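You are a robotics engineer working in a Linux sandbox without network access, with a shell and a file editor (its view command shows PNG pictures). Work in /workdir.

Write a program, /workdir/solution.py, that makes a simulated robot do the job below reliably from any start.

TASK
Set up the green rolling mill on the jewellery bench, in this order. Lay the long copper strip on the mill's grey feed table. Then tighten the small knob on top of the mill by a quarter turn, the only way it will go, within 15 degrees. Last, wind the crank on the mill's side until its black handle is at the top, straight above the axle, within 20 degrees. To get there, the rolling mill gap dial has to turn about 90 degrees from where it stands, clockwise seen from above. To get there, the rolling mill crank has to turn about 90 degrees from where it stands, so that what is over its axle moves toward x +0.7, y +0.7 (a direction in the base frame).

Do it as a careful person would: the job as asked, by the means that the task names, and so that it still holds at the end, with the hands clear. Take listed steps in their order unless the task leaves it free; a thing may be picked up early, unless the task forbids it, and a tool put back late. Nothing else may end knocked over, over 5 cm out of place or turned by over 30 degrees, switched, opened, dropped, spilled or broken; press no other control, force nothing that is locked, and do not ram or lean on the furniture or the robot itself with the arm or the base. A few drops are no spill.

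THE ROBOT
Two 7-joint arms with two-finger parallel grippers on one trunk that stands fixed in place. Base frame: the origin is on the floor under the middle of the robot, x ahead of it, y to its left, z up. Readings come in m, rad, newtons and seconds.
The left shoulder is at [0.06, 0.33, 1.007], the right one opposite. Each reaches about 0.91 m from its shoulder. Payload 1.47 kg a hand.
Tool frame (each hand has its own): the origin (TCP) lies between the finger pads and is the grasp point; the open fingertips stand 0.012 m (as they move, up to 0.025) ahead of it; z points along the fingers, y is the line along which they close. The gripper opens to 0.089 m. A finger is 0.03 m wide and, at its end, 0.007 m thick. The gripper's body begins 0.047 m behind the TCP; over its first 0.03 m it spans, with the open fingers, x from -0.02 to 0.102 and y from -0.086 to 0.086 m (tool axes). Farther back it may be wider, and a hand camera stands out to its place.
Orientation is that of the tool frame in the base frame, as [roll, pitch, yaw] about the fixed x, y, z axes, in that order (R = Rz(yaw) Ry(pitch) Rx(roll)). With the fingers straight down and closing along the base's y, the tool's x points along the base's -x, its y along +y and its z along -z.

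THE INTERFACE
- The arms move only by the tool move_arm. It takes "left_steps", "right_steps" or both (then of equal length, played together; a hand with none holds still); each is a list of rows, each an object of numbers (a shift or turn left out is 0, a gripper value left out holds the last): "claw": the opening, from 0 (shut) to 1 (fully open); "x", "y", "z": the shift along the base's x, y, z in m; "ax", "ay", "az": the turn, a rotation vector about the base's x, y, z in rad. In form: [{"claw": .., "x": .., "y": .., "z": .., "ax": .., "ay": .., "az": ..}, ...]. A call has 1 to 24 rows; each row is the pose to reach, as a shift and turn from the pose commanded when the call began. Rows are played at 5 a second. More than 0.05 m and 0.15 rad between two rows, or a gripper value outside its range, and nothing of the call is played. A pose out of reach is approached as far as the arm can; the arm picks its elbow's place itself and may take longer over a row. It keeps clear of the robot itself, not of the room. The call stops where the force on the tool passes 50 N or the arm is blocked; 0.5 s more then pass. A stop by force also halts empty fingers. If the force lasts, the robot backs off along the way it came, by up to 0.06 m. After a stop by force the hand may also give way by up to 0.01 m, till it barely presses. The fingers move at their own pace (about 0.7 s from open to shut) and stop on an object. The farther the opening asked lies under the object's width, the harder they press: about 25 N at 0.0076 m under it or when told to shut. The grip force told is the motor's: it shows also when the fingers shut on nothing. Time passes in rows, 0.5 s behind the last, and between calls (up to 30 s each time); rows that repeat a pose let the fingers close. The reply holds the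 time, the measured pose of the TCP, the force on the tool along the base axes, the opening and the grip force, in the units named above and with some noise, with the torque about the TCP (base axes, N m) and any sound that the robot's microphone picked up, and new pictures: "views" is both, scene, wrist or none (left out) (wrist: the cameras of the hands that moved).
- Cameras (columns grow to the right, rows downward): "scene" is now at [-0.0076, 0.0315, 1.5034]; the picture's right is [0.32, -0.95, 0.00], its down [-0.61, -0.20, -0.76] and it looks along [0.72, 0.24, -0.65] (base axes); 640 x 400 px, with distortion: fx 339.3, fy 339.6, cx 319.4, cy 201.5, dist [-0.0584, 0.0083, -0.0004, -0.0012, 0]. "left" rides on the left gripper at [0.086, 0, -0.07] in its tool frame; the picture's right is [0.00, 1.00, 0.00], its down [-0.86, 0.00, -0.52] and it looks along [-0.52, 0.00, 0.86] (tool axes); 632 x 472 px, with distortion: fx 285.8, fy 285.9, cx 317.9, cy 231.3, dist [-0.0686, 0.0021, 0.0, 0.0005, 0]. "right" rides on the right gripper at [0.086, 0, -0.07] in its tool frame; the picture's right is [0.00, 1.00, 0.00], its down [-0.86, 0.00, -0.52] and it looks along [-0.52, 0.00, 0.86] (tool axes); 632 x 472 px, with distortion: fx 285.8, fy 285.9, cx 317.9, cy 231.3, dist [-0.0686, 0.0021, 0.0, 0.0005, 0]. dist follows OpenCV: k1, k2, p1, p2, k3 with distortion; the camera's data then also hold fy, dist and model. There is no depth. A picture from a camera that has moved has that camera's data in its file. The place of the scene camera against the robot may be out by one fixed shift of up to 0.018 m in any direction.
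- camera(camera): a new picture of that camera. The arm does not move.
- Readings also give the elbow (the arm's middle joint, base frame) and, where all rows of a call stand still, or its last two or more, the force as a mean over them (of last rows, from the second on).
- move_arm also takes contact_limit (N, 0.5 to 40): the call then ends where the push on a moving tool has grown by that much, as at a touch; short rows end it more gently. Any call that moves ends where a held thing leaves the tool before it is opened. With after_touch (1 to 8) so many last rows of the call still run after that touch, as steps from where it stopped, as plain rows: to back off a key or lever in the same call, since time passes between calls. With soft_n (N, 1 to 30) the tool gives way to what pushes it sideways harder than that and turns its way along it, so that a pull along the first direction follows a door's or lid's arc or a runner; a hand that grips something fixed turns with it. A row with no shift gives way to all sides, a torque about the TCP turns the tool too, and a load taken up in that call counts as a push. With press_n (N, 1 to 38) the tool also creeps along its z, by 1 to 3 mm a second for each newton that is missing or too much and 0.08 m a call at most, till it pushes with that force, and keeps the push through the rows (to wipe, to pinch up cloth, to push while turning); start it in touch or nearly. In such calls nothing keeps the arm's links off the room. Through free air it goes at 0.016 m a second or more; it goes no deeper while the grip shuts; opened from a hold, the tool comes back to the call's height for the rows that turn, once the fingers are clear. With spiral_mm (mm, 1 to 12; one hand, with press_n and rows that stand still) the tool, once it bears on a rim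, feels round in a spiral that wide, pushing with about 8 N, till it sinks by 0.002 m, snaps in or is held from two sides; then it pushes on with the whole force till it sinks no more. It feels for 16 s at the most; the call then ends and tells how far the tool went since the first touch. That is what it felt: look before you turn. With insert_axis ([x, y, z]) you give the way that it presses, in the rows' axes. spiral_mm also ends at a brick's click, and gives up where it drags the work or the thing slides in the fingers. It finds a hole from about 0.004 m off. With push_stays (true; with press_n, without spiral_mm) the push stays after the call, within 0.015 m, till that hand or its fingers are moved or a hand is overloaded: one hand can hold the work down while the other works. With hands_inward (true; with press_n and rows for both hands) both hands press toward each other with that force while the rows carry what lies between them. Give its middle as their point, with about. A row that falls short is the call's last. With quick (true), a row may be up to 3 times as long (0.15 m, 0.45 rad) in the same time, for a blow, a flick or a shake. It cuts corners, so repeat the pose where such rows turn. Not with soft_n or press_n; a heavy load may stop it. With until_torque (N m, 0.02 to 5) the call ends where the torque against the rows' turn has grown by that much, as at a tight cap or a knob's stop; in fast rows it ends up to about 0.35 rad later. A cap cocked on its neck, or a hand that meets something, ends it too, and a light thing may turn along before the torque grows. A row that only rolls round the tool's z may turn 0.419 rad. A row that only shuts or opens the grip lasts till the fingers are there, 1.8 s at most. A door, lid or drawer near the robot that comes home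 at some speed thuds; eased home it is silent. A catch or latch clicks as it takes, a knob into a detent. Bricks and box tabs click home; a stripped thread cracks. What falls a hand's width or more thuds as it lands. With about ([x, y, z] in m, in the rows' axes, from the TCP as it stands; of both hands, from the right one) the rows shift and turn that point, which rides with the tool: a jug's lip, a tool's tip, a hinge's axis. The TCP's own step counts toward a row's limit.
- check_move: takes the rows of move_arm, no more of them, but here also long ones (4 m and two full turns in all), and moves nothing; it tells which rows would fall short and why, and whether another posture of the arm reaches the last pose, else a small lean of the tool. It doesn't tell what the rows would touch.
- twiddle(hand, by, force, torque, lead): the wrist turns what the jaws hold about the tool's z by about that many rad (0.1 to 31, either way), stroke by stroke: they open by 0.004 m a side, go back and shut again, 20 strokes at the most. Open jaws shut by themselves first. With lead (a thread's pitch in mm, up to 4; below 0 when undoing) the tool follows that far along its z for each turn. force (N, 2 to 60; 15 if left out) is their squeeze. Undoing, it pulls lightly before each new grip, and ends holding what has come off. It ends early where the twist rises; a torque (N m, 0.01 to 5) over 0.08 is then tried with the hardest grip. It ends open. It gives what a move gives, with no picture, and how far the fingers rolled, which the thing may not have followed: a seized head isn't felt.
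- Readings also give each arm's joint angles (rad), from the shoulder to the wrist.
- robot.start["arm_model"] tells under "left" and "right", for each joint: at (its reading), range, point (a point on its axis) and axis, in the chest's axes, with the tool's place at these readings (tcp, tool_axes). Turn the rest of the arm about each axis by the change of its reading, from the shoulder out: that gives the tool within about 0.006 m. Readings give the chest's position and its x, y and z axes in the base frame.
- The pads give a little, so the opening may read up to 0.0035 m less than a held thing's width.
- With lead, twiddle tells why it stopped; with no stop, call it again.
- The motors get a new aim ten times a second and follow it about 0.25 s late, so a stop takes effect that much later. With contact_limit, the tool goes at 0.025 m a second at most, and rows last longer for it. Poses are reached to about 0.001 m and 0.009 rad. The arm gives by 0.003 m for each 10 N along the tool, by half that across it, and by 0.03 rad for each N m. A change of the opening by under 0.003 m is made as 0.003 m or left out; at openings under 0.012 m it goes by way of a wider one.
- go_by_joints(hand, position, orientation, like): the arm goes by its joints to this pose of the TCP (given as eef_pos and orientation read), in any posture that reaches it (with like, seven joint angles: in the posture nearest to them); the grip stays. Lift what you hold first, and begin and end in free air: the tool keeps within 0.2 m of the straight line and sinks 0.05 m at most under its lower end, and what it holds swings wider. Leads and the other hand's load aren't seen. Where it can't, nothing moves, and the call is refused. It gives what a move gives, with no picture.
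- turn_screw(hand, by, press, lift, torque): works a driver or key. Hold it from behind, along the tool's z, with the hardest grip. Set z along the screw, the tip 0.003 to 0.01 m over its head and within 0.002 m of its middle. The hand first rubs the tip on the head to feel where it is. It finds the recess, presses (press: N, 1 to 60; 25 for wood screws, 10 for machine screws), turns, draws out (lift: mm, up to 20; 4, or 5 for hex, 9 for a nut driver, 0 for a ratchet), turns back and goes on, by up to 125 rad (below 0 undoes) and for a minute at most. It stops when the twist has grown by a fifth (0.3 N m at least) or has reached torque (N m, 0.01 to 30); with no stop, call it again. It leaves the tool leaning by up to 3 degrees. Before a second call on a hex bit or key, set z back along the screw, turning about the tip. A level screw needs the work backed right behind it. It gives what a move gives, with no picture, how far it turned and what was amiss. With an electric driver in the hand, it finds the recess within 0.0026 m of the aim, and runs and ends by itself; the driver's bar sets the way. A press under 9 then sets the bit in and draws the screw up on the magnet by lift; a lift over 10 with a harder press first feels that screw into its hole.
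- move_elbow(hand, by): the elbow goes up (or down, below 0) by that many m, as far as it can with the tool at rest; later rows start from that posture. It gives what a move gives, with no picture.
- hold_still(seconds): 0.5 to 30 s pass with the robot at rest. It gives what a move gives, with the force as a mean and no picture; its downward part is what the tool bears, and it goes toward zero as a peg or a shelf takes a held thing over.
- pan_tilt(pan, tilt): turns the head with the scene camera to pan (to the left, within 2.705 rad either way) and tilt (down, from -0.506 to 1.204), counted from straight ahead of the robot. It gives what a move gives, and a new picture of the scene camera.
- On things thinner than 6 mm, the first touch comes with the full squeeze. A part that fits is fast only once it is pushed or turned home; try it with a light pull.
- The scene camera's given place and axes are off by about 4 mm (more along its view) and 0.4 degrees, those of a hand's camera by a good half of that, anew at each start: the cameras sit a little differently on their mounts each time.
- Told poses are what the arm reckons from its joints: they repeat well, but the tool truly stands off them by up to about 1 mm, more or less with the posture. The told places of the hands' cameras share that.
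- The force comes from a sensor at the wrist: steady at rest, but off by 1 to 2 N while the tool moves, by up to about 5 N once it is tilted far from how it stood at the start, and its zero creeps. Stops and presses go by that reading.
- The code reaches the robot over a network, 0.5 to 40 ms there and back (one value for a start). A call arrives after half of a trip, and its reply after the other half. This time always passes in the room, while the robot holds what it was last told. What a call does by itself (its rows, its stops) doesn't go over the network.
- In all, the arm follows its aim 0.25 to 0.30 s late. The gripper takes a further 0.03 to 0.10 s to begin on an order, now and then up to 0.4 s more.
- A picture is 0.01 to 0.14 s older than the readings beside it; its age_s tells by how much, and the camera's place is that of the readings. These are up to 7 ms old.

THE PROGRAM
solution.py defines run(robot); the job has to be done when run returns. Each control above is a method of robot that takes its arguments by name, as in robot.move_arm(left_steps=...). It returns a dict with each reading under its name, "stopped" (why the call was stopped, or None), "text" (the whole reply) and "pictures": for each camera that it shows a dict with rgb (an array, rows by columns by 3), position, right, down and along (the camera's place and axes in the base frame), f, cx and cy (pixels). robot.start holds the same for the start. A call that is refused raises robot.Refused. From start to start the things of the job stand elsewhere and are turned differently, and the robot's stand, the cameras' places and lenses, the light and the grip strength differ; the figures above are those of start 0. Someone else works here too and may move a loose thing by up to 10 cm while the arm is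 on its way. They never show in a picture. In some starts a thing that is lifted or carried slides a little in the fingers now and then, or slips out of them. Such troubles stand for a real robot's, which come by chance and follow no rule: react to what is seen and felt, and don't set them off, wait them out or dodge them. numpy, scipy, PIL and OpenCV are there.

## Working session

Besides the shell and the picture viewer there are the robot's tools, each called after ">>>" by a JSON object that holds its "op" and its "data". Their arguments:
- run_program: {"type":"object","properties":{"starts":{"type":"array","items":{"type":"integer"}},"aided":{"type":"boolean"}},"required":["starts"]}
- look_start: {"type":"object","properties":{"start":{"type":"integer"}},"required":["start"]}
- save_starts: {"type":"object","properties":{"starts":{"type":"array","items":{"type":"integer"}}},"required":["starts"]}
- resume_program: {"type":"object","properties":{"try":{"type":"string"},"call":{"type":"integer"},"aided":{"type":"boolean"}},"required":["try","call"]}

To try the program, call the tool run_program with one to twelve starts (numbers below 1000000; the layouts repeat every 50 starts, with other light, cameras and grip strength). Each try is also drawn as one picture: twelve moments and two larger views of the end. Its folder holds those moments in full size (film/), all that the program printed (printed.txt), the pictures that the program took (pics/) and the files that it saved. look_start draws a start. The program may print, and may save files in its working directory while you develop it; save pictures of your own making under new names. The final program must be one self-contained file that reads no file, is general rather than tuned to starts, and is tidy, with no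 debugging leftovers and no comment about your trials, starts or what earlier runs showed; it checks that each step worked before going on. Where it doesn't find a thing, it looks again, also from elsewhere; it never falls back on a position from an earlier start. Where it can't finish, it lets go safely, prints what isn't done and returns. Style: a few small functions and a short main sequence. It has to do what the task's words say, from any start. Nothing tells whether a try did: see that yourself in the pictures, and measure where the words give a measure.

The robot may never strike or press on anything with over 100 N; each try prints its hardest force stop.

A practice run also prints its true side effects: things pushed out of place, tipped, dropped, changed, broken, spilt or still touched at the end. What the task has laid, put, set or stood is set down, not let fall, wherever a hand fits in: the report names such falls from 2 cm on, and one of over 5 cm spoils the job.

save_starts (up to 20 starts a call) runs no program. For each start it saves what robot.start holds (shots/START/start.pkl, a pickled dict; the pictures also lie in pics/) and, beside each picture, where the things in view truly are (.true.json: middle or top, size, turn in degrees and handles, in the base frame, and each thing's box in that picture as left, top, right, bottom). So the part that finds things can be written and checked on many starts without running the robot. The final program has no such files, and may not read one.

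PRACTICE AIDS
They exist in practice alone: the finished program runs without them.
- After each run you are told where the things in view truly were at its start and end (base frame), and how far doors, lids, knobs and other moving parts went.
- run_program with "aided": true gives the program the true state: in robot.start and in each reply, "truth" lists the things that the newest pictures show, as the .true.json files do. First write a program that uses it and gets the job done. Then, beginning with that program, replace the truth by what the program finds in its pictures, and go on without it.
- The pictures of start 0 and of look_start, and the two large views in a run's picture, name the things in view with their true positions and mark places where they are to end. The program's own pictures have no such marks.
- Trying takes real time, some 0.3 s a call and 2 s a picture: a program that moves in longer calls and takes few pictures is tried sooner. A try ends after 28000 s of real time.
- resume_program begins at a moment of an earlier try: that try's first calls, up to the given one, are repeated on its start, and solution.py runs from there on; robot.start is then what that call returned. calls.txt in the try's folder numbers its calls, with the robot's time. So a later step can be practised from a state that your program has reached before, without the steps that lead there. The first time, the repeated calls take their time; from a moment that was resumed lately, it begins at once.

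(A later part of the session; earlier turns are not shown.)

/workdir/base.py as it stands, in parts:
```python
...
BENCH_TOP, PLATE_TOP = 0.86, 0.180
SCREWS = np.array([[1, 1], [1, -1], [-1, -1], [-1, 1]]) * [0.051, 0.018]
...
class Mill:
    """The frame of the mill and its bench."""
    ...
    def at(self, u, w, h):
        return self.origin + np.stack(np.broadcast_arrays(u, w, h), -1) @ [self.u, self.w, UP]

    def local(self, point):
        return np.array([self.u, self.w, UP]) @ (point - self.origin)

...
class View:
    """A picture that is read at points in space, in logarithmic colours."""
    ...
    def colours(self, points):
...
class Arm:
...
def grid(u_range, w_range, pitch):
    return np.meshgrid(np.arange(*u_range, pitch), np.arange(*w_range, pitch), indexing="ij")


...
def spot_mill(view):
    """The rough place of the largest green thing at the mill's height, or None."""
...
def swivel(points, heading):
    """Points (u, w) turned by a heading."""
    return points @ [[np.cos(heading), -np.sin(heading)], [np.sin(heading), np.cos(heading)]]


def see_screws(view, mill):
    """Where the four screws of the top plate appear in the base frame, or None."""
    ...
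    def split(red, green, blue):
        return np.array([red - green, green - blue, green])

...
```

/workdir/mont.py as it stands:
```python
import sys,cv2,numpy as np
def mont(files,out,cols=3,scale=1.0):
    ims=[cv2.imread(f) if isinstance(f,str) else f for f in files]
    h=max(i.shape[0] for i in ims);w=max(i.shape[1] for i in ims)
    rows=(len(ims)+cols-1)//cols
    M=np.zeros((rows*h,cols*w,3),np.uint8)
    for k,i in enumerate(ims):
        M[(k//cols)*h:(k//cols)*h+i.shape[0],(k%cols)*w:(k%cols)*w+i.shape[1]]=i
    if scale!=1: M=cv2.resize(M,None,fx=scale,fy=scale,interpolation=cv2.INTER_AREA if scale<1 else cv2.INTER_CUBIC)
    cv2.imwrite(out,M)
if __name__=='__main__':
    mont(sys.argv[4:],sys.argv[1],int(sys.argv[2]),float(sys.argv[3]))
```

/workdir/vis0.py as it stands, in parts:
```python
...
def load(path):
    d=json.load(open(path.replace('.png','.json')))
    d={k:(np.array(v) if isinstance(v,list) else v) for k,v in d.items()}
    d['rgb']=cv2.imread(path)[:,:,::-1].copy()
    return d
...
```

View /workdir/v/a.png

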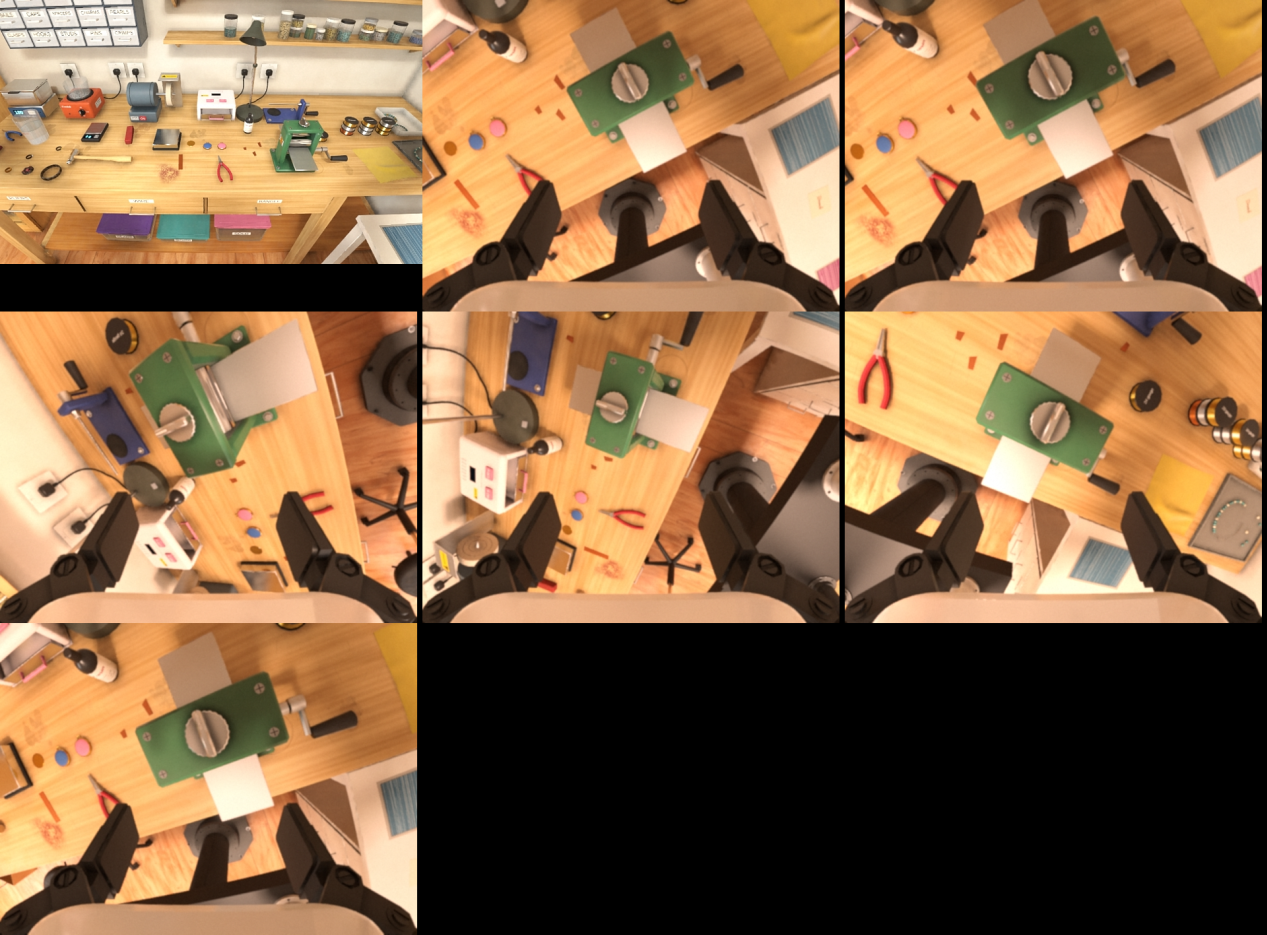

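```bash
cd /workdir && cat lib0.py | head -60; cat t8.py | head -70; cat runs/030_start67/pics/007_right.json; ls shots/0 shots/0/pics
```

```text
import numpy as np, cv2
from scipy.spatial.transform import Rotation as Rot
UP=np.array([0,0,1.])
def frame(z,y):
    z=np.array(z,float);z/=np.linalg.norm(z);y=np.array(y,float);y-=z*(y@z);y/=np.linalg.norm(y)
    return np.column_stack([np.cross(y,z),y,z])
def down(yaw):
    return Rot.from_euler('z',yaw).as_matrix()@np.diag([-1.,1,-1])
class Bot:
    def __init__(s,robot):
        s.r=robot;s.last=robot.start
    def pose(s,h):
        return np.array(s.last[h+'_eef_pos']),Rot.from_euler('xyz',s.last[h+'_orientation']).as_matrix()
    def call(s,name,**k):
        s.last=getattr(s.r,name)(**k);return s.last
    def rows(s,h,rows,**k):
        return s.call('move_arm',**{h+'_steps':rows},**k)
    def go(s,h,p=None,R=None,claw=None,step=.04,ang=.13,**k):
        p0,R0=s.pose(h)
        p=p0 if p is None else np.array(p,float);R=R0 if R is None else R
        d=p-p0;w=Rot.from_matrix(R@R0.T).as_rotvec()
        n=max(1,int(np.ceil(max(np.linalg.norm(d)/step,np.linalg.norm(w)/ang))))
        done=0
        while done<n:
            m=min(24,n-done);rows=[]
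            for i in range(1,m+1):
                r=dict(zip(['x','y','z','ax','ay','az'],map(float,np.r_[d,w]*i/n)))
                if claw is not None:r['claw']=claw
                rows.append(r)
            done+=m
            kk=dict(k)
            if done<n: kk.pop('views',None)
            r=s.rows(h,rows,**kk)
            if r['stopped']:break
        return r
    def say(s,h,tag=''):
        L=s.last
        print(tag,'t',L['time'],'pos',L[h+'_eef_pos'],'ori',L[h+'_orientation'],'F',L[h+'_wrist_force'],'T',L[h+'_wrist_torque'],'w',L[h+'_gripper_width'],L[h+'_gripper_force'],'q',L[h+'_joint angles'],'stop',L['stopped'])
def truth(robot):
    return {t['name']:t for t in robot.start['truth']}
def tr(b,name='copper strip'):
    for t in b.last.get('truth',[]):
        if t['name']==name:
            print('   TRUTH',t['centre'],t.get('yaw'),t.get('tilt'),t.get('now'));return t
def say(b,h,tag=''):
    L=b.last;print(tag,'t',L['time'],L[h+'_eef_pos'],'F',L[h+'_wrist_force'],'T',L[h+'_wrist_torque'],L[h+'_gripper_width'],L[h+'_gripper_force'],np.round(L[h+'_joint angles'],2).tolist(),(L['stopped'] or '')[:90])
def joints(b,h,p,R,like):
    b.call('go_by_joints',hand=h,position=[float(x) for x in p],orientation=[float(x) for x in Rot.from_matrix(R).as_euler('xyz')],like=[float(x) for x in like])
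def likedown(h,p,R):
    s=1 if h=='left' else -1
    phi=np.arctan2(p[1]-s*.33,p[0]-.06);psi=np.arctan2(R[1,0],R[0,0])
    return [-s*phi,0,0,1.8,0,1.3,s*((psi-phi+np.pi)%(2*np.pi)-np.pi)]
def mk(b):
    def go(h,*a,**k):
        r=b.go(h,*a,**k)
        if r['stopped'] and 'left the tool' in r['stopped']: print('LEFT TOOL');r=b.go(h,*a,**k)
        if r['stopped'] and 'as much as was asked' not in r['stopped']: say(b,h);raise SystemError(r['stopped'])
        if len(a) and a[0] is not None and not r['stopped'] and np.linalg.norm(b.pose(h)[0]-a[0])>.012: say(b,h);raise SystemError('short'+r['text'][-300:])
        return r
    return go
import glob, re, time, json, numpy as np, sys
exec(open('base.py').read())
from vis0 import load
bad=0;n=0;T=0
for d in sorted(glob.glob('runs/01[67]_start*')):
    L=open(d+'/log.txt').read()
    m=re.search(r'mill \[\s*(\S+)\s+(\S+)\s+\S+\s*\] (\S+)',L)
    mill=Mill(float(m[1]),float(m[2]),np.radians(float(m[3])))
    for f in sorted(glob.glob(d+'/pics/*_left.png'))[4:12]:
        p=load(f); v=View(p)
        if mill.local(v.position)[0]<0.12: continue
        t=time.time(); s=see_strip(v,mill,(0.0,0.8),(-0.138,0.2),0); T+=time.time()-t; n+=1
        if s is None: print(f,None); continue
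        # hide the strip and look for the runner-up
        class V2:
            def colours(self,pts):
                c=v.colours(pts); loc=(pts-mill.origin)@np.array([mill.u,mill.w]).T
                inside=(np.abs(swivel(loc-s[:2],-s[2]))<[0.014,0.05]).all(-1)
                return np.where(inside,np.nan,c)
        s2=see_strip(V2(),mill,(0.0,0.8),(-0.138,0.2),0)
        if s2 is not None: bad+=1; print(f,s.round(3),'runner-up',s2.round(3),SC[0],SC[2])
print(n,bad,T/n)
{"position": [0.5842, -0.31, 1.2415], "right": [-0.4652, -0.8852, -0.0059], "down": [-0.8689, 0.4554, 0.1941], "along": [-0.1692, 0.0954, -0.9809], "f": 285.8, "cx": 317.9, "cy": 231.3, "fy": 285.9, "dist": [-0.0686, 0.0021, 0.0, 0.0005, 0], "model": "radial", "age_s": 0.102}shots/0:
pics
start.pkl

shots/0/pics:
000_left.json
000_left.png
000_left.true.json
000_right.json
000_right.png
000_right.true.json
000_scene.json
000_scene.png
000_scene.true.json
```

```bash
cd /workdir && cat > t9.py <<'E'
import glob, re, numpy as np
exec(open('base.py').read())
from vis0 import load
import sys
for d,mill in (('runs/030_start67',Mill(0.61,-0.32,0)),('runs/030_start62',Mill(0.61,-0.32,0)),('runs/030_start51',Mill(0.622,0.24,np.pi/4)),('runs/030_start58',Mill(0.693,0.311,np.pi/4)),('runs/029_start3',Mill(0.66,-0.27,0))):
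    for f in [f for f in sorted(glob.glob(d+'/pics/*.png')) if '000_' not in f][:7 if '67' in d else 4]:
        v=View(load(f))
        pl=v.colours(mill.at(np.array([[0.035,-0.035,0.033,-0.033]]),np.array([[0,0,0.012,-0.012]]),PLATE_TOP))[:,0].mean(1)
        sc=v.colours(mill.at(SCREWS.T[0][None]+0.002,SCREWS.T[1][None]+0.002,PLATE_TOP))[:,0].mean(1)
        wood=np.nanmedian(v.colours(mill.at(*grid((-0.4,0.8),(-0.12,0.04),0.008),0)).reshape(3,-1),1)
        s=lambda c:f'{c[0]-c[1]:.2f} {c[1]-c[2]:.2f} {c[1]:.2f}'
        print(f[5:],'plate',s(pl),'| screw',s(sc),'| wood',s(wood), None if 'scene' in f else see_screws(v,mill) is not None)
E
python3 t9.py
```

```text
030_start67/pics/004_scene.png plate -0.34 0.31 4.92 | screw -0.14 0.23 4.94 | wood 0.23 0.44 5.30 None
030_start67/pics/007_right.png plate -0.14 0.48 4.61 | screw 0.10 0.29 4.79 | wood 0.35 0.50 5.21 False
030_start67/pics/009_right.png plate -0.07 0.48 4.36 | screw 0.18 0.24 4.78 | wood 0.35 0.46 5.17 False
030_start67/pics/012_right.png plate -0.16 0.51 4.70 | screw -0.10 0.49 4.60 | wood 0.27 0.43 5.18 False
030_start67/pics/014_right.png plate -0.18 0.48 4.81 | screw -0.12 0.45 4.83 | wood 0.32 0.43 5.24 True
030_start67/pics/017_right.png plate -0.19 0.47 4.95 | screw 0.24 0.22 4.81 | wood 0.33 0.53 5.22 True
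030_start67/pics/019_right.png plate -0.15 0.47 4.69 | screw 0.16 0.24 4.88 | wood 0.31 0.50 5.26 False
030_start62/pics/004_scene.png plate -0.37 0.45 4.67 | screw -0.14 0.45 4.78 | wood 0.25 0.49 5.05 None
030_start62/pics/007_right.png plate -0.37 0.41 4.72 | screw 0.03 0.13 4.76 | wood 0.19 0.45 5.11 True
030_start62/pics/010_right.png plate -0.30 0.41 4.47 | screw -0.05 0.20 4.78 | wood 0.18 0.47 5.07 True
030_start62/pics/012_right.png plate -0.40 0.42 4.81 | screw 0.07 0.15 4.65 | wood 0.16 0.40 5.18 True
030_start51/pics/004_scene.png plate -0.31 0.40 4.79 | screw -0.30 0.30 4.64 | wood 0.24 0.54 5.08 None
030_start51/pics/007_left.png plate -0.34 0.44 4.84 | screw -0.03 0.23 4.83 | wood 0.23 0.53 5.12 True
030_start51/pics/010_left.png plate -0.30 0.44 4.64 | screw 0.04 0.19 4.88 | wood 0.22 0.52 5.20 True
030_start51/pics/012_left.png plate -0.36 0.45 4.92 | screw -0.13 0.33 4.86 | wood 0.19 0.43 5.18 True
030_start58/pics/004_scene.png plate -0.39 0.41 4.70 | screw -0.37 0.39 4.72 | wood 0.22 0.51 5.02 None
030_start58/pics/007_left.png plate -0.41 0.38 4.81 | screw 0.01 0.11 4.70 | wood 0.18 0.50 5.07 True
030_start58/pics/009_left.png plate -0.35 0.40 4.56 | screw 0.03 0.15 4.62 | wood 0.17 0.51 5.21 True
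030_start58/pics/012_left.png plate -0.44 0.41 4.99 | screw 0.02 0.15 4.77 | wood 0.14 0.39 5.29 True
029_start3/pics/004_scene.png plate -0.37 0.40 4.76 | screw -0.31 0.32 4.77 | wood 0.23 0.44 5.14 None
029_start3/pics/007_right.png plate -0.37 0.31 5.29 | screw 0.03 0.07 5.14 | wood 0.01 0.33 5.56 True
029_start3/pics/009_right.png plate -0.30 0.31 5.04 | screw 0.03 0.08 5.15 | wood 0.02 0.33 5.55 True
029_start3/pics/012_right.png plate -0.39 0.35 5.39 | screw -0.12 0.20 5.30 | wood 0.00 0.11 5.57 True
```

>>> {"op": "save_starts", "data": {"starts": [50,51,52,53,54,55,56,57,58,59,60,61,62,63,64,65,66,67,68,69]}}

```text
shots/50: start.pkl, pics/000_scene.true.json, pics/000_right.true.json, pics/000_left.true.json
shots/51: start.pkl, pics/000_scene.true.json, pics/000_right.true.json, pics/000_left.true.json
shots/52: start.pkl, pics/000_scene.true.json, pics/000_right.true.json, pics/000_left.true.json
shots/53: start.pkl, pics/000_scene.true.json, pics/000_right.true.json, pics/000_left.true.json
shots/54: start.pkl, pics/000_scene.true.json, pics/000_right.true.json, pics/000_left.true.json
shots/55: start.pkl, pics/000_scene.true.json, pics/000_right.true.json, pics/000_left.true.json
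shots/56: start.pkl, pics/000_scene.true.json, pics/000_right.true.json, pics/000_left.true.json
shots/57: start.pkl, pics/000_scene.true.json, pics/000_right.true.json, pics/000_left.true.json
shots/58: start.pkl, pics/000_scene.true.json, pics/000_right.true.json, pics/000_left.true.json
shots/59: start.pkl, pics/000_scene.true.json, pics/000_right.true.json, pics/000_left.true.json
shots/60: start.pkl, pics/000_scene.true.json, pics/000_right.true.json, pics/000_left.true.json
shots/61: start.pkl, pics/000_scene.true.json, pics/000_right.true.json, pics/000_left.true.json
shots/62: start.pkl, pics/000_scene.true.json, pics/000_right.true.json, pics/000_left.true.json
shots/63: start.pkl, pics/000_scene.true.json, pics/000_right.true.json, pics/000_left.true.json
shots/64: start.pkl, pics/000_scene.true.json, pics/000_right.true.json, pics/000_left.true.json
shots/65: start.pkl, pics/000_scene.true.json, pics/000_right.true.json, pics/000_left.true.json
shots/66: start.pkl, pics/000_scene.true.json, pics/000_right.true.json, pics/000_left.true.json
shots/67: start.pkl, pics/000_scene.true.json, pics/000_right.true.json, pics/000_left.true.json
shots/68: start.pkl, pics/000_scene.true.json, pics/000_right.true.json, pics/000_left.true.json
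shots/69: start.pkl, pics/000_scene.true.json, pics/000_right.true.json, pics/000_left.true.json
```

>>> {"op": "save_starts", "data": {"starts": [70,71,72,73,74,75,76,77,78,79,80,81,82,83,84,85,100,101,102,103]}}

```text
shots/70: start.pkl, pics/000_scene.true.json, pics/000_right.true.json, pics/000_left.true.json
shots/71: start.pkl, pics/000_scene.true.json, pics/000_right.true.json, pics/000_left.true.json
shots/72: start.pkl, pics/000_scene.true.json, pics/000_right.true.json, pics/000_left.true.json
shots/73: start.pkl, pics/000_scene.true.json, pics/000_right.true.json, pics/000_left.true.json
shots/74: start.pkl, pics/000_scene.true.json, pics/000_right.true.json, pics/000_left.true.json
shots/75: start.pkl, pics/000_scene.true.json, pics/000_right.true.json, pics/000_left.true.json
shots/76: start.pkl, pics/000_scene.true.json, pics/000_right.true.json, pics/000_left.true.json
shots/77: start.pkl, pics/000_scene.true.json, pics/000_right.true.json, pics/000_left.true.json
shots/78: start.pkl, pics/000_scene.true.json, pics/000_right.true.json, pics/000_left.true.json
shots/79: start.pkl, pics/000_scene.true.json, pics/000_right.true.json, pics/000_left.true.json
shots/80: start.pkl, pics/000_scene.true.json, pics/000_right.true.json, pics/000_left.true.json
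shots/81: start.pkl, pics/000_scene.true.json, pics/000_right.true.json, pics/000_left.true.json
shots/82: start.pkl, pics/000_scene.true.json, pics/000_right.true.json, pics/000_left.true.json
shots/83: start.pkl, pics/000_scene.true.json, pics/000_right.true.json, pics/000_left.true.json
shots/84: start.pkl, pics/000_scene.true.json, pics/000_right.true.json, pics/000_left.true.json
shots/85: start.pkl, pics/000_scene.true.json, pics/000_right.true.json, pics/000_left.true.json
shots/100: start.pkl, pics/000_scene.true.json, pics/000_right.true.json, pics/000_left.true.json
shots/101: start.pkl, pics/000_scene.true.json, pics/000_right.true.json, pics/000_left.true.json
shots/102: start.pkl, pics/000_scene.true.json, pics/000_right.true.json, pics/000_left.true.json
shots/103: start.pkl, pics/000_scene.true.json, pics/000_right.true.json, pics/000_left.true.json
```

>>> {"op": "save_starts", "data": {"starts": [104,105,106,107,108,109,110,111,112,113,114,115,116,117,118,119,120,121,122,123]}}

```text
shots/104: start.pkl, pics/000_scene.true.json, pics/000_right.true.json, pics/000_left.true.json
shots/105: start.pkl, pics/000_scene.true.json, pics/000_right.true.json, pics/000_left.true.json
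shots/106: start.pkl, pics/000_scene.true.json, pics/000_right.true.json, pics/000_left.true.json
shots/107: start.pkl, pics/000_scene.true.json, pics/000_right.true.json, pics/000_left.true.json
shots/108: start.pkl, pics/000_scene.true.json, pics/000_right.true.json, pics/000_left.true.json
shots/109: start.pkl, pics/000_scene.true.json, pics/000_right.true.json, pics/000_left.true.json
shots/110: start.pkl, pics/000_scene.true.json, pics/000_right.true.json, pics/000_left.true.json
shots/111: start.pkl, pics/000_scene.true.json, pics/000_right.true.json, pics/000_left.true.json
shots/112: start.pkl, pics/000_scene.true.json, pics/000_right.true.json, pics/000_left.true.json
shots/113: start.pkl, pics/000_scene.true.json, pics/000_right.true.json, pics/000_left.true.json
shots/114: start.pkl, pics/000_scene.true.json, pics/000_right.true.json, pics/000_left.true.json
shots/115: start.pkl, pics/000_scene.true.json, pics/000_right.true.json, pics/000_left.true.json
shots/116: start.pkl, pics/000_scene.true.json, pics/000_right.true.json, pics/000_left.true.json
shots/117: start.pkl, pics/000_scene.true.json, pics/000_right.true.json, pics/000_left.true.json
shots/118: start.pkl, pics/000_scene.true.json, pics/000_right.true.json, pics/000_left.true.json
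shots/119: start.pkl, pics/000_scene.true.json, pics/000_right.true.json, pics/000_left.true.json
shots/120: start.pkl, pics/000_scene.true.json, pics/000_right.true.json, pics/000_left.true.json
shots/121: start.pkl, pics/000_scene.true.json, pics/000_right.true.json, pics/000_left.true.json
shots/122: start.pkl, pics/000_scene.true.json, pics/000_right.true.json, pics/000_left.true.json
shots/123: start.pkl, pics/000_scene.true.json, pics/000_right.true.json, pics/000_left.true.json
```

>>> {"op": "save_starts", "data": {"starts": [124,125,126,127,128,129,130,131,132,133,134,135,150,151,152,153,154,155,156,157]}}

```text
shots/124: start.pkl, pics/000_scene.true.json, pics/000_right.true.json, pics/000_left.true.json
shots/125: start.pkl, pics/000_scene.true.json, pics/000_right.true.json, pics/000_left.true.json
shots/126: start.pkl, pics/000_scene.true.json, pics/000_right.true.json, pics/000_left.true.json
shots/127: start.pkl, pics/000_scene.true.json, pics/000_right.true.json, pics/000_left.true.json
shots/128: start.pkl, pics/000_scene.true.json, pics/000_right.true.json, pics/000_left.true.json
shots/129: start.pkl, pics/000_scene.true.json, pics/000_right.true.json, pics/000_left.true.json
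shots/130: start.pkl, pics/000_scene.true.json, pics/000_right.true.json, pics/000_left.true.json
shots/131: start.pkl, pics/000_scene.true.json, pics/000_right.true.json, pics/000_left.true.json
shots/132: start.pkl, pics/000_scene.true.json, pics/000_right.true.json, pics/000_left.true.json
shots/133: start.pkl, pics/000_scene.true.json, pics/000_right.true.json, pics/000_left.true.json
shots/134: start.pkl, pics/000_scene.true.json, pics/000_right.true.json, pics/000_left.true.json
shots/135: start.pkl, pics/000_scene.true.json, pics/000_right.true.json, pics/000_left.true.json
shots/150: start.pkl, pics/000_scene.true.json, pics/000_right.true.json, pics/000_left.true.json
shots/151: start.pkl, pics/000_scene.true.json, pics/000_right.true.json, pics/000_left.true.json
shots/152: start.pkl, pics/000_scene.true.json, pics/000_right.true.json, pics/000_left.true.json
shots/153: start.pkl, pics/000_scene.true.json, pics/000_right.true.json, pics/000_left.true.json
shots/154: start.pkl, pics/000_scene.true.json, pics/000_right.true.json, pics/000_left.true.json
shots/155: start.pkl, pics/000_scene.true.json, pics/000_right.true.json, pics/000_left.true.json
shots/156: start.pkl, pics/000_scene.true.json, pics/000_right.true.json, pics/000_left.true.json
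shots/157: start.pkl, pics/000_scene.true.json, pics/000_right.true.json, pics/000_left.true.json
```

>>> {"op": "save_starts", "data": {"starts": [158,159,160,161,162,163,164,165,166,167,168,169,170,171,172,173,174,175,176,177]}}

```text
shots/158: start.pkl, pics/000_scene.true.json, pics/000_right.true.json, pics/000_left.true.json
shots/159: start.pkl, pics/000_scene.true.json, pics/000_right.true.json, pics/000_left.true.json
shots/160: start.pkl, pics/000_scene.true.json, pics/000_right.true.json, pics/000_left.true.json
shots/161: start.pkl, pics/000_scene.true.json, pics/000_right.true.json, pics/000_left.true.json
shots/162: start.pkl, pics/000_scene.true.json, pics/000_right.true.json, pics/000_left.true.json
shots/163: start.pkl, pics/000_scene.true.json, pics/000_right.true.json, pics/000_left.true.json
shots/164: start.pkl, pics/000_scene.true.json, pics/000_right.true.json, pics/000_left.true.json
shots/165: start.pkl, pics/000_scene.true.json, pics/000_right.true.json, pics/000_left.true.json
shots/166: start.pkl, pics/000_scene.true.json, pics/000_right.true.json, pics/000_left.true.json
shots/167: start.pkl, pics/000_scene.true.json, pics/000_right.true.json, pics/000_left.true.json
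shots/168: start.pkl, pics/000_scene.true.json, pics/000_right.true.json, pics/000_left.true.json
shots/169: start.pkl, pics/000_scene.true.json, pics/000_right.true.json, pics/000_left.true.json
shots/170: start.pkl, pics/000_scene.true.json, pics/000_right.true.json, pics/000_left.true.json
shots/171: start.pkl, pics/000_scene.true.json, pics/000_right.true.json, pics/000_left.true.json
shots/172: start.pkl, pics/000_scene.true.json, pics/000_right.true.json, pics/000_left.true.json
shots/173: start.pkl, pics/000_scene.true.json, pics/000_right.true.json, pics/000_left.true.json
shots/174: start.pkl, pics/000_scene.true.json, pics/000_right.true.json, pics/000_left.true.json
shots/175: start.pkl, pics/000_scene.true.json, pics/000_right.true.json, pics/000_left.true.json
shots/176: start.pkl, pics/000_scene.true.json, pics/000_right.true.json, pics/000_left.true.json
shots/177: start.pkl, pics/000_scene.true.json, pics/000_right.true.json, pics/000_left.true.json
```

```bash
cd /workdir && cat > t10.py <<'E'
import glob, json, pickle, numpy as np, cv2
exec(open('base.py').read())
rows=[]
for s in sorted(int(d.split('/')[1]) for d in glob.glob('shots/*')):
    st=pickle.load(open(f'shots/{s}/start.pkl','rb'))
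    T={t['name']:t for t in json.load(open(f'shots/{s}/pics/000_scene.true.json'))['things']}
    r=[s]
    for cam in ('left','right'):
        im=st['pictures'][cam]['rgb'].astype(np.float32)
        L=np.log(im[440:468,220:420]+8)
        c=np.median(L.reshape(-1,3),0)
        g=im[440:468,220:420,1]; noise=np.std(g-cv2.GaussianBlur(g,(0,0),2))
        gg=cv2.GaussianBlur(im[415:440,290:350,1].mean(1)[:,None],(1,1),0).ravel(); sharp=np.abs(np.diff(gg)).max()/max(np.ptp(gg),1)
        r+=[c[0]-c[1],c[1]-c[2],c[1],noise,sharp]
    # scene
    v=View(st['pictures']['scene'])
    d=T.get('rolling mill gap dial'); tb=T.get('rolling mill feed table')
    place=spot_mill(v)
    r+=[np.nan if place is None or d is None else np.linalg.norm(place-d['centre'][:2]), np.nan if d is None else d['centre'][1]]
    rows.append(r)
R=np.array(rows);np.save('cams.npy',R)
np.set_printoptions(precision=2,suppress=True,linewidth=200)
for name,sub in (('old',R[R[:,0]<50]),('all',R)):
    C=np.r_[sub[:,1:6],sub[:,6:11]]
    print(name,len(sub));print(np.percentile(C,[0,2,10,50,90,98,100],axis=0))
for k,n in enumerate(['r-g','g-b','bright','noise','sharp']):
    for cam,o in (('L',1),('R',6)):
        i=np.argsort(R[:,o+k]);print(n,cam,[(int(R[j,0]),round(R[j,o+k],2),'AB'[int(R[j,12]<0)]) for j in np.r_[i[:4],i[-5:]]])
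print(R[R[:,0]==67])
print('spot',[(int(r[0]),round(r[11],3)) for r in R if not r[11]<0.05])
E
python3 t10.py | sed 's/np.float64//g'
```

```text
old 36
[[-0.   -0.01  4.95  0.51  0.06]
 [-0.    0.    5.03  0.59  0.07]
 [ 0.    0.01  5.11  1.59  0.09]
 [ 0.05  0.06  5.31  6.7   0.18]
 [ 0.11  0.12  5.54  9.48  0.58]
 [ 0.14  0.16  5.57 11.36  0.75]
 [ 0.17  0.17  5.57 12.57  0.88]]
all 136
[[-0.1  -0.03  4.88  0.51  0.05]
 [-0.03 -0.01  4.99  0.71  0.07]
 [-0.    0.    5.09  1.63  0.09]
 [ 0.04  0.05  5.35  6.52  0.2 ]
 [ 0.1   0.12  5.54  9.    0.54]
 [ 0.14  0.15  5.57 10.84  0.77]
 [ 0.17  0.17  5.57 12.57  0.95]]
r-g L [(71, (-0.1), 'A'), (108, (-0.08), 'A'), (161, (-0.06), 'A'), (74, (-0.03), 'A'), (2, (0.12), 'A'), (127, (0.12), 'A'), (156, (0.12), 'A'), (28, (0.13), 'A'), (6, (0.17), 'A')]
r-g R [(156, (-0.06), 'A'), (53, (-0.05), 'B'), (57, (-0.02), 'A'), (71, (-0.02), 'A'), (73, (0.14), 'A'), (28, (0.14), 'A'), (80, (0.15), 'A'), (166, (0.15), 'A'), (104, (0.15), 'A')]
g-b L [(71, (-0.02), 'A'), (119, (-0.02), 'A'), (113, (-0.01), 'A'), (135, (-0.01), 'A'), (127, (0.13), 'A'), (160, (0.14), 'A'), (2, (0.14), 'A'), (156, (0.14), 'A'), (73, (0.15), 'A')]
g-b R [(156, (-0.03), 'A'), (63, (-0.02), 'A'), (57, (-0.02), 'A'), (71, (-0.02), 'A'), (80, (0.16), 'A'), (55, (0.16), 'A'), (28, (0.16), 'A'), (167, (0.17), 'B'), (12, (0.17), 'B')]
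bright L [(171, (4.98), 'A'), (115, (5.0), 'A'), (22, (5.05), 'A'), (31, (5.06), 'A'), (175, (5.57), 'B'), (109, (5.57), 'A'), (120, (5.57), 'A'), (24, (5.57), 'A'), (20, (5.57), 'A')]
bright R [(111, (4.88), 'A'), (6, (4.95), 'A'), (66, (4.97), 'A'), (174, (4.97), 'A'), (10, (5.57), 'A'), (153, (5.57), 'B'), (164, (5.57), 'B'), (16, (5.57), 'A'), (3, (5.57), 'B')]
noise L [(20, (0.51), 'A'), (16, (0.65), 'A'), (134, (0.71), 'A'), (131, (0.72), 'A'), (31, (9.5), 'A'), (80, (9.62), 'A'), (22, (10.56), 'A'), (56, (10.66), 'A'), (7, (11.03), 'A')]
noise R [(16, (0.58), 'A'), (10, (0.61), 'A'), (33, (0.67), 'A'), (65, (0.71), 'A'), (163, (10.97), 'A'), (173, (11.17), 'A'), (22, (11.21), 'A'), (20, (11.47), 'A'), (12, (12.57), 'B')]
sharp L [(76, (0.05), 'A'), (23, (0.06), 'A'), (69, (0.06), 'A'), (70, (0.07), 'A'), (75, (0.73), 'B'), (67, (0.81), 'B'), (110, (0.87), 'A'), (29, (0.88), 'B'), (132, (0.95), 'A')]
sharp R [(58, (0.08), 'A'), (101, (0.08), 'A'), (100, (0.09), 'A'), (13, (0.1), 'A'), (108, (0.64), 'A'), (12, (0.68), 'B'), (71, (0.71), 'A'), (14, (0.8), 'B'), (153, (0.8), 'B')]
[[67.    0.    0.01  5.42  0.93  0.81  0.08  0.15  5.49  1.15  0.37  0.02 -0.32]]
spot [(13, (0.062)), (104, (nan)), (163, (nan))]
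```

```bash
cd /workdir && cat > t11.py <<'E'
import glob, json, pickle, numpy as np, cv2
exec(open('base.py').read())
from vis0 import load
for d in ('runs/030_start67','runs/030_start62','runs/030_start51'):
  for f in sorted(glob.glob(d+'/pics/*t.png'))[:12]:
    im=load(f)['rgb'].astype(np.float32);c=np.median(np.log(im[445:468,220:420]+8).reshape(-1,3),0)
    print(f,np.round([c[0]-c[1],c[1]-c[2],c[1]],2))
rows=[]
for s in sorted(int(d.split('/')[1]) for d in glob.glob('shots/*')):
    st=pickle.load(open(f'shots/{s}/start.pkl','rb'))
    T={t['name']:t for t in json.load(open(f'shots/{s}/pics/000_scene.true.json'))['things']}
    if s in (104,163,13): print(s,list(T),spot_mill(View(st['pictures']['scene'])))
E
python3 t11.py; python3 mont.py v/a.png 3 0.66 shots/104/pics/000_scene.png shots/163/pics/000_scene.png shots/13/pics/000_scene.png shots/67/pics/000_right.png shots/71/pics/000_left.png shots/156/pics/000_left.png
```

```text
runs/030_start67/pics/000_left.png [0.   0.01 5.42]
runs/030_start67/pics/000_right.png [0.07 0.15 5.5 ]
runs/030_start67/pics/007_right.png [0.27 0.27 5.08]
runs/030_start67/pics/009_right.png [0.27 0.25 5.08]
runs/030_start67/pics/012_right.png [0.26 0.24 5.29]
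runs/030_start67/pics/014_right.png [0.27 0.26 5.2 ]
runs/030_start67/pics/017_right.png [0.24 0.21 5.29]
runs/030_start67/pics/019_right.png [0.27 0.27 5.04]
runs/030_start62/pics/000_left.png [0.06 0.13 5.21]
runs/030_start62/pics/000_right.png [0.   0.05 5.3 ]
runs/030_start62/pics/007_right.png [0.08 0.19 4.97]
runs/030_start62/pics/010_right.png [0.09 0.18 4.97]
runs/030_start62/pics/012_right.png [0.08 0.17 5.09]
runs/030_start62/pics/016_right.png [0.1  0.19 5.05]
runs/030_start62/pics/018_right.png [0.07 0.19 5.  ]
runs/030_start62/pics/025_left.png [0.13 0.24 5.02]
runs/030_start62/pics/028_left.png [0.18 0.31 5.07]
runs/030_start62/pics/038_left.png [0.25 0.41 4.76]
runs/030_start62/pics/044_left.png [0.17 0.27 5.09]
runs/030_start62/pics/047_left.png [0.17 0.28 5.11]
runs/030_start51/pics/000_left.png [0.02 0.06 5.55]
runs/030_start51/pics/000_right.png [0.03 0.06 5.43]
runs/030_start51/pics/007_left.png [0.13 0.24 5.  ]
runs/030_start51/pics/010_left.png [0.13 0.23 5.04]
runs/030_start51/pics/012_left.png [0.13 0.21 5.17]
runs/030_start51/pics/016_left.png [0.14 0.23 5.14]
runs/030_start51/pics/018_left.png [0.13 0.22 5.07]
runs/030_start51/pics/023_left.png [0.14 0.22 5.18]
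runs/030_start51/pics/025_left.png [0.17 0.24 5.18]
runs/030_start51/pics/034_left.png [0.14 0.13 5.06]
runs/030_start51/pics/041_left.png [0.16 0.24 5.08]
runs/030_start51/pics/045_left.png [0.22 0.36 4.94]
13 ['copper strip', 'rolling mill feed table', 'rolling mill gap dial', 'rolling mill crank'] [0.71958095 0.27424762]
104 ['copper strip', 'rolling mill feed table', 'rolling mill gap dial', 'rolling mill crank'] None
163 ['copper strip', 'rolling mill feed table', 'rolling mill gap dial', 'rolling mill crank'] None
```

View /workdir/v/a.png

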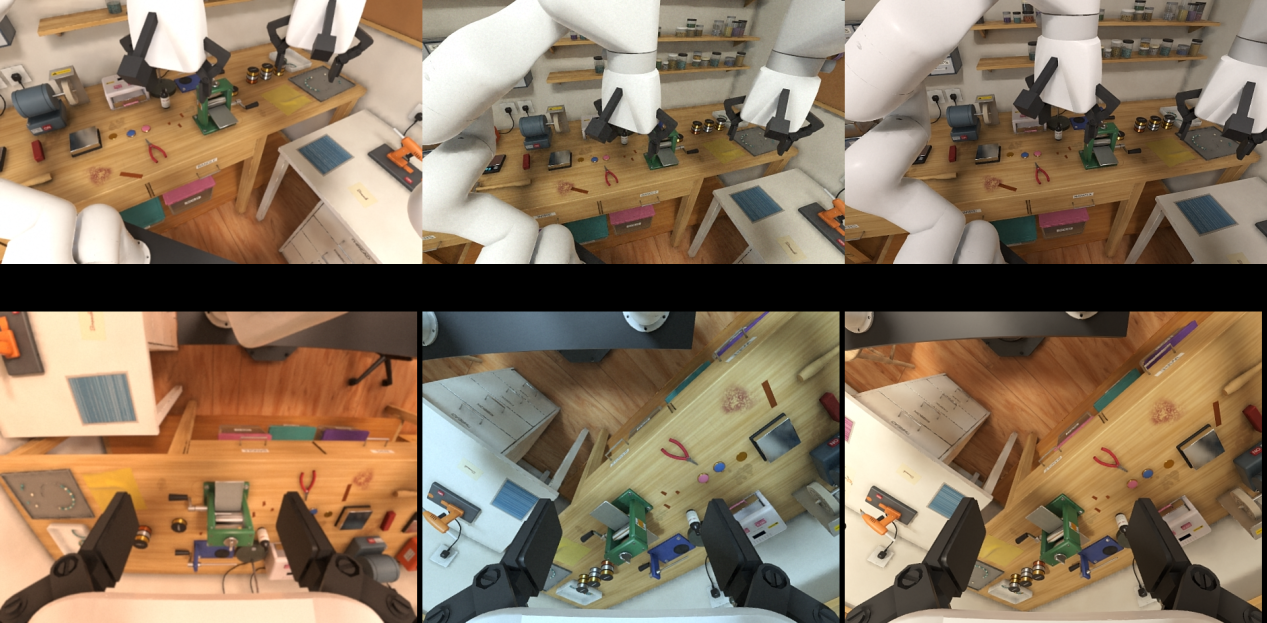

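```bash
cd /workdir && cat > t12.py <<'E'
import glob, json, pickle, numpy as np, cv2
exec(open('base.py').read())
def split(r,g,b): return np.array([r-g,g-b,g])
rows=[]
for s in sorted(int(d.split('/')[1]) for d in glob.glob('shots/*')):
    st=pickle.load(open(f'shots/{s}/start.pkl','rb'))
    T={t['name']:t for t in json.load(open(f'shots/{s}/pics/000_scene.true.json'))['things']}
    d=T['rolling mill gap dial'];mill=Mill(*d['centre'][:2],np.radians(T['rolling mill feed table']['yaw']+90))
    for k,cam in enumerate(('left','right','scene')):
        v=View(st['pictures'][cam])
        wood=split(*v.colours(mill.at(*grid((-0.4,0.8),(-0.12,0.04),0.008),0)))
        if np.isfinite(wood[0]).mean()<0.3: continue
        wood=np.nanmedian(wood[:,wood[2]>np.nanpercentile(wood[2],90)-0.8],1)
        TT={t['name']:t for t in json.load(open(f'shots/{s}/pics/000_{cam}.true.json'))['things']}
        strip=np.full(3,np.nan)
        if 'copper strip' in TT:
            t=TT['copper strip'];c=mill.local(np.array(t['centre']));h=np.radians(t['yaw']+90)-mill.yaw
            a,b=grid((-0.012,0.0121),(-0.025,0.0251),0.001)
            p=c[:2]+swivel(np.stack([a,b],-1),h)
            col=split(*v.colours(mill.at(p[...,0],p[...,1],0.001)))
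            prof=np.median(col,2)
            if np.isfinite(prof).all():
                i=np.argmax(np.convolve(prof[0],np.ones(7),'same'));strip=prof[:,max(i-2,0):i+3].mean(1)
        rows.append([s,k,mill.yaw<0.1,*wood,*strip])
R=np.array(rows,float);np.save('wood.npy',R)
np.set_printoptions(precision=2,suppress=True,linewidth=200)
for k in range(3):
    Q=R[R[:,1]==k];print('cam',k,len(Q));print(np.nanpercentile(np.c_[Q[:,3:9],Q[:,6:9]-Q[:,3:6]],[0,2,10,50,90,98,100],axis=0))
H=R[R[:,1]<2]
for c in (3,4,5):
    i=np.argsort(H[:,c]);print(c);print(H[np.r_[i[:7],i[-7:]]])
import matplotlib;matplotlib.use('Agg');import matplotlib.pyplot as P
E
python3 t12.py 2>&1 | grep -v Warn | head -90
```

```text
cam 0 136
[[ 0.04  0.3   4.79  0.49  0.6   3.88  0.4   0.2  -1.02]
 [ 0.12  0.36  4.82  0.6   0.64  3.99  0.41  0.24 -0.99]
 [ 0.18  0.39  4.88  0.62  0.67  4.08  0.42  0.25 -0.89]
 [ 0.22  0.45  5.01  0.67  0.74  4.25  0.45  0.29 -0.76]
 [ 0.26  0.49  5.13  0.73  0.82  4.43  0.49  0.36 -0.64]
 [ 0.28  0.51  5.25  0.74  0.87  4.56  0.52  0.4  -0.6 ]
 [ 0.3   0.53  5.4   0.81  0.89  4.77  0.52  0.43 -0.57]]
cam 1 136
[[ 0.01  0.36  4.6  -0.03  0.05  3.72 -0.14 -0.38 -1.17]
 [ 0.17  0.39  4.72  0.06  0.08  3.74 -0.14 -0.32 -1.08]
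 [ 0.2   0.41  4.79  0.61  0.67  3.92  0.41  0.23 -0.99]
 [ 0.23  0.47  4.91  0.68  0.77  4.14  0.44  0.28 -0.84]
 [ 0.27  0.52  5.03  0.75  0.87  4.33  0.48  0.38 -0.72]
 [ 0.31  0.56  5.17  0.79  0.92  4.54  0.52  0.41 -0.69]
 [ 0.4   0.57  5.53  0.81  0.93  4.54  0.53  0.45 -0.66]]
cam 2 136
[[ 0.17  0.36  4.56  0.02  0.02  3.53 -0.21 -0.43 -1.11]
 [ 0.17  0.39  4.62  0.17  0.31  3.72 -0.06 -0.14 -1.03]
 [ 0.2   0.42  4.71  0.32  0.51  3.85  0.08  0.04 -0.98]
 [ 0.24  0.47  4.87  0.65  0.77  4.06  0.41  0.31 -0.81]
 [ 0.28  0.51  4.99  0.71  0.91  4.83  0.47  0.43 -0.1 ]
 [ 0.31  0.53  5.06  0.75  1.04  4.99  0.49  0.54  0.21]
 [ 0.4   0.57  5.19  0.91  1.22  5.53  0.51  0.68  0.59]]
3
[[  3.     1.     1.     0.01   0.36   5.53   0.07   0.09   4.54]
 [ 71.     0.     0.     0.04   0.3    5.07   0.49   0.6    4.22]
 [161.     0.     0.     0.06   0.37   4.92   0.5    0.64   4.16]
 [ 52.     0.     0.     0.09   0.38   5.4    0.59   0.65   4.77]
 [ 53.     1.     1.     0.1    0.36   5.07  -0.03   0.05   4.1 ]
 [108.     0.     0.     0.13   0.39   5.     0.63   0.78   4.19]
 [ 33.     0.     0.     0.15   0.36   5.04   0.61   0.67   4.2 ]
 [  6.     0.     0.     0.3    0.48   5.03   0.71   0.68   4.09]
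 [ 73.     1.     0.     0.31   0.57   4.82    nan    nan    nan]
 [ 79.     1.     1.     0.31   0.53   4.78   0.75   0.93   4.  ]
 [104.     1.     0.     0.31   0.47   4.83   0.77   0.71   4.12]
 [ 80.     1.     0.     0.32   0.56   4.85    nan    nan    nan]
 [175.     1.     1.     0.32   0.5    4.85   0.78   0.87   3.79]
 [ 67.     1.     1.     0.4    0.56   5.03   0.81   0.9    4.14]]
4
[[ 71.     0.     0.     0.04   0.3    5.07   0.49   0.6    4.22]
 [162.     0.     1.     0.18   0.35   5.24   0.66   0.67   4.52]
 [ 26.     0.     0.     0.18   0.36   5.09   0.63   0.63   4.22]
 [  3.     1.     1.     0.01   0.36   5.53   0.07   0.09   4.54]
 [ 53.     1.     1.     0.1    0.36   5.07  -0.03   0.05   4.1 ]
 [ 33.     0.     0.     0.15   0.36   5.04   0.61   0.67   4.2 ]
 [161.     0.     0.     0.06   0.37   4.92   0.5    0.64   4.16]
 [ 16.     1.     0.     0.25   0.53   5.04   0.68   0.8    4.11]
 [ 55.     1.     0.     0.27   0.54   4.93    nan    nan    nan]
 [ 80.     1.     0.     0.32   0.56   4.85    nan    nan    nan]
 [  0.     1.     0.     0.26   0.56   4.9    0.71   0.83   4.14]
 [ 67.     1.     1.     0.4    0.56   5.03   0.81   0.9    4.14]
 [ 73.     1.     0.     0.31   0.57   4.82    nan    nan    nan]
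 [ 28.     1.     0.     0.3    0.57   4.94    nan    nan    nan]]
5
[[118.     1.     0.     0.23   0.45   4.6    0.64   0.73   3.74]
 [111.     1.     0.     0.22   0.51   4.62    nan    nan    nan]
 [ 33.     1.     0.     0.21   0.45   4.71    nan    nan    nan]
 [108.     1.     0.     0.26   0.47   4.73    nan    nan    nan]
 [161.     1.     0.     0.2    0.43   4.74    nan    nan    nan]
 [ 56.     1.     0.     0.25   0.5    4.75    nan    nan    nan]
 [ 57.     1.     0.     0.19   0.43   4.76    nan    nan    nan]
 [162.     0.     1.     0.18   0.35   5.24   0.66   0.67   4.52]
 [131.     0.     0.     0.17   0.42   5.25   0.63   0.74   4.4 ]
 [ 17.     1.     1.     0.23   0.46   5.25   0.69   0.7    4.54]
 [ 64.     0.     1.     0.16   0.38   5.25   0.64   0.72   4.47]
 [ 29.     0.     1.     0.17   0.4    5.3    0.61   0.7    4.59]
 [ 52.     0.     0.     0.09   0.38   5.4    0.59   0.65   4.77]
 [  3.     1.     1.     0.01   0.36   5.53   0.07   0.09   4.54]]
Traceback (most recent call last):
  File "/workdir/t12.py", line 32, in <module>
    import matplotlib;matplotlib.use('Agg');import matplotlib.pyplot as P
    ^^^^^^^^^^^^^^^^^
ModuleNotFoundError: No module named 'matplotlib'
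```

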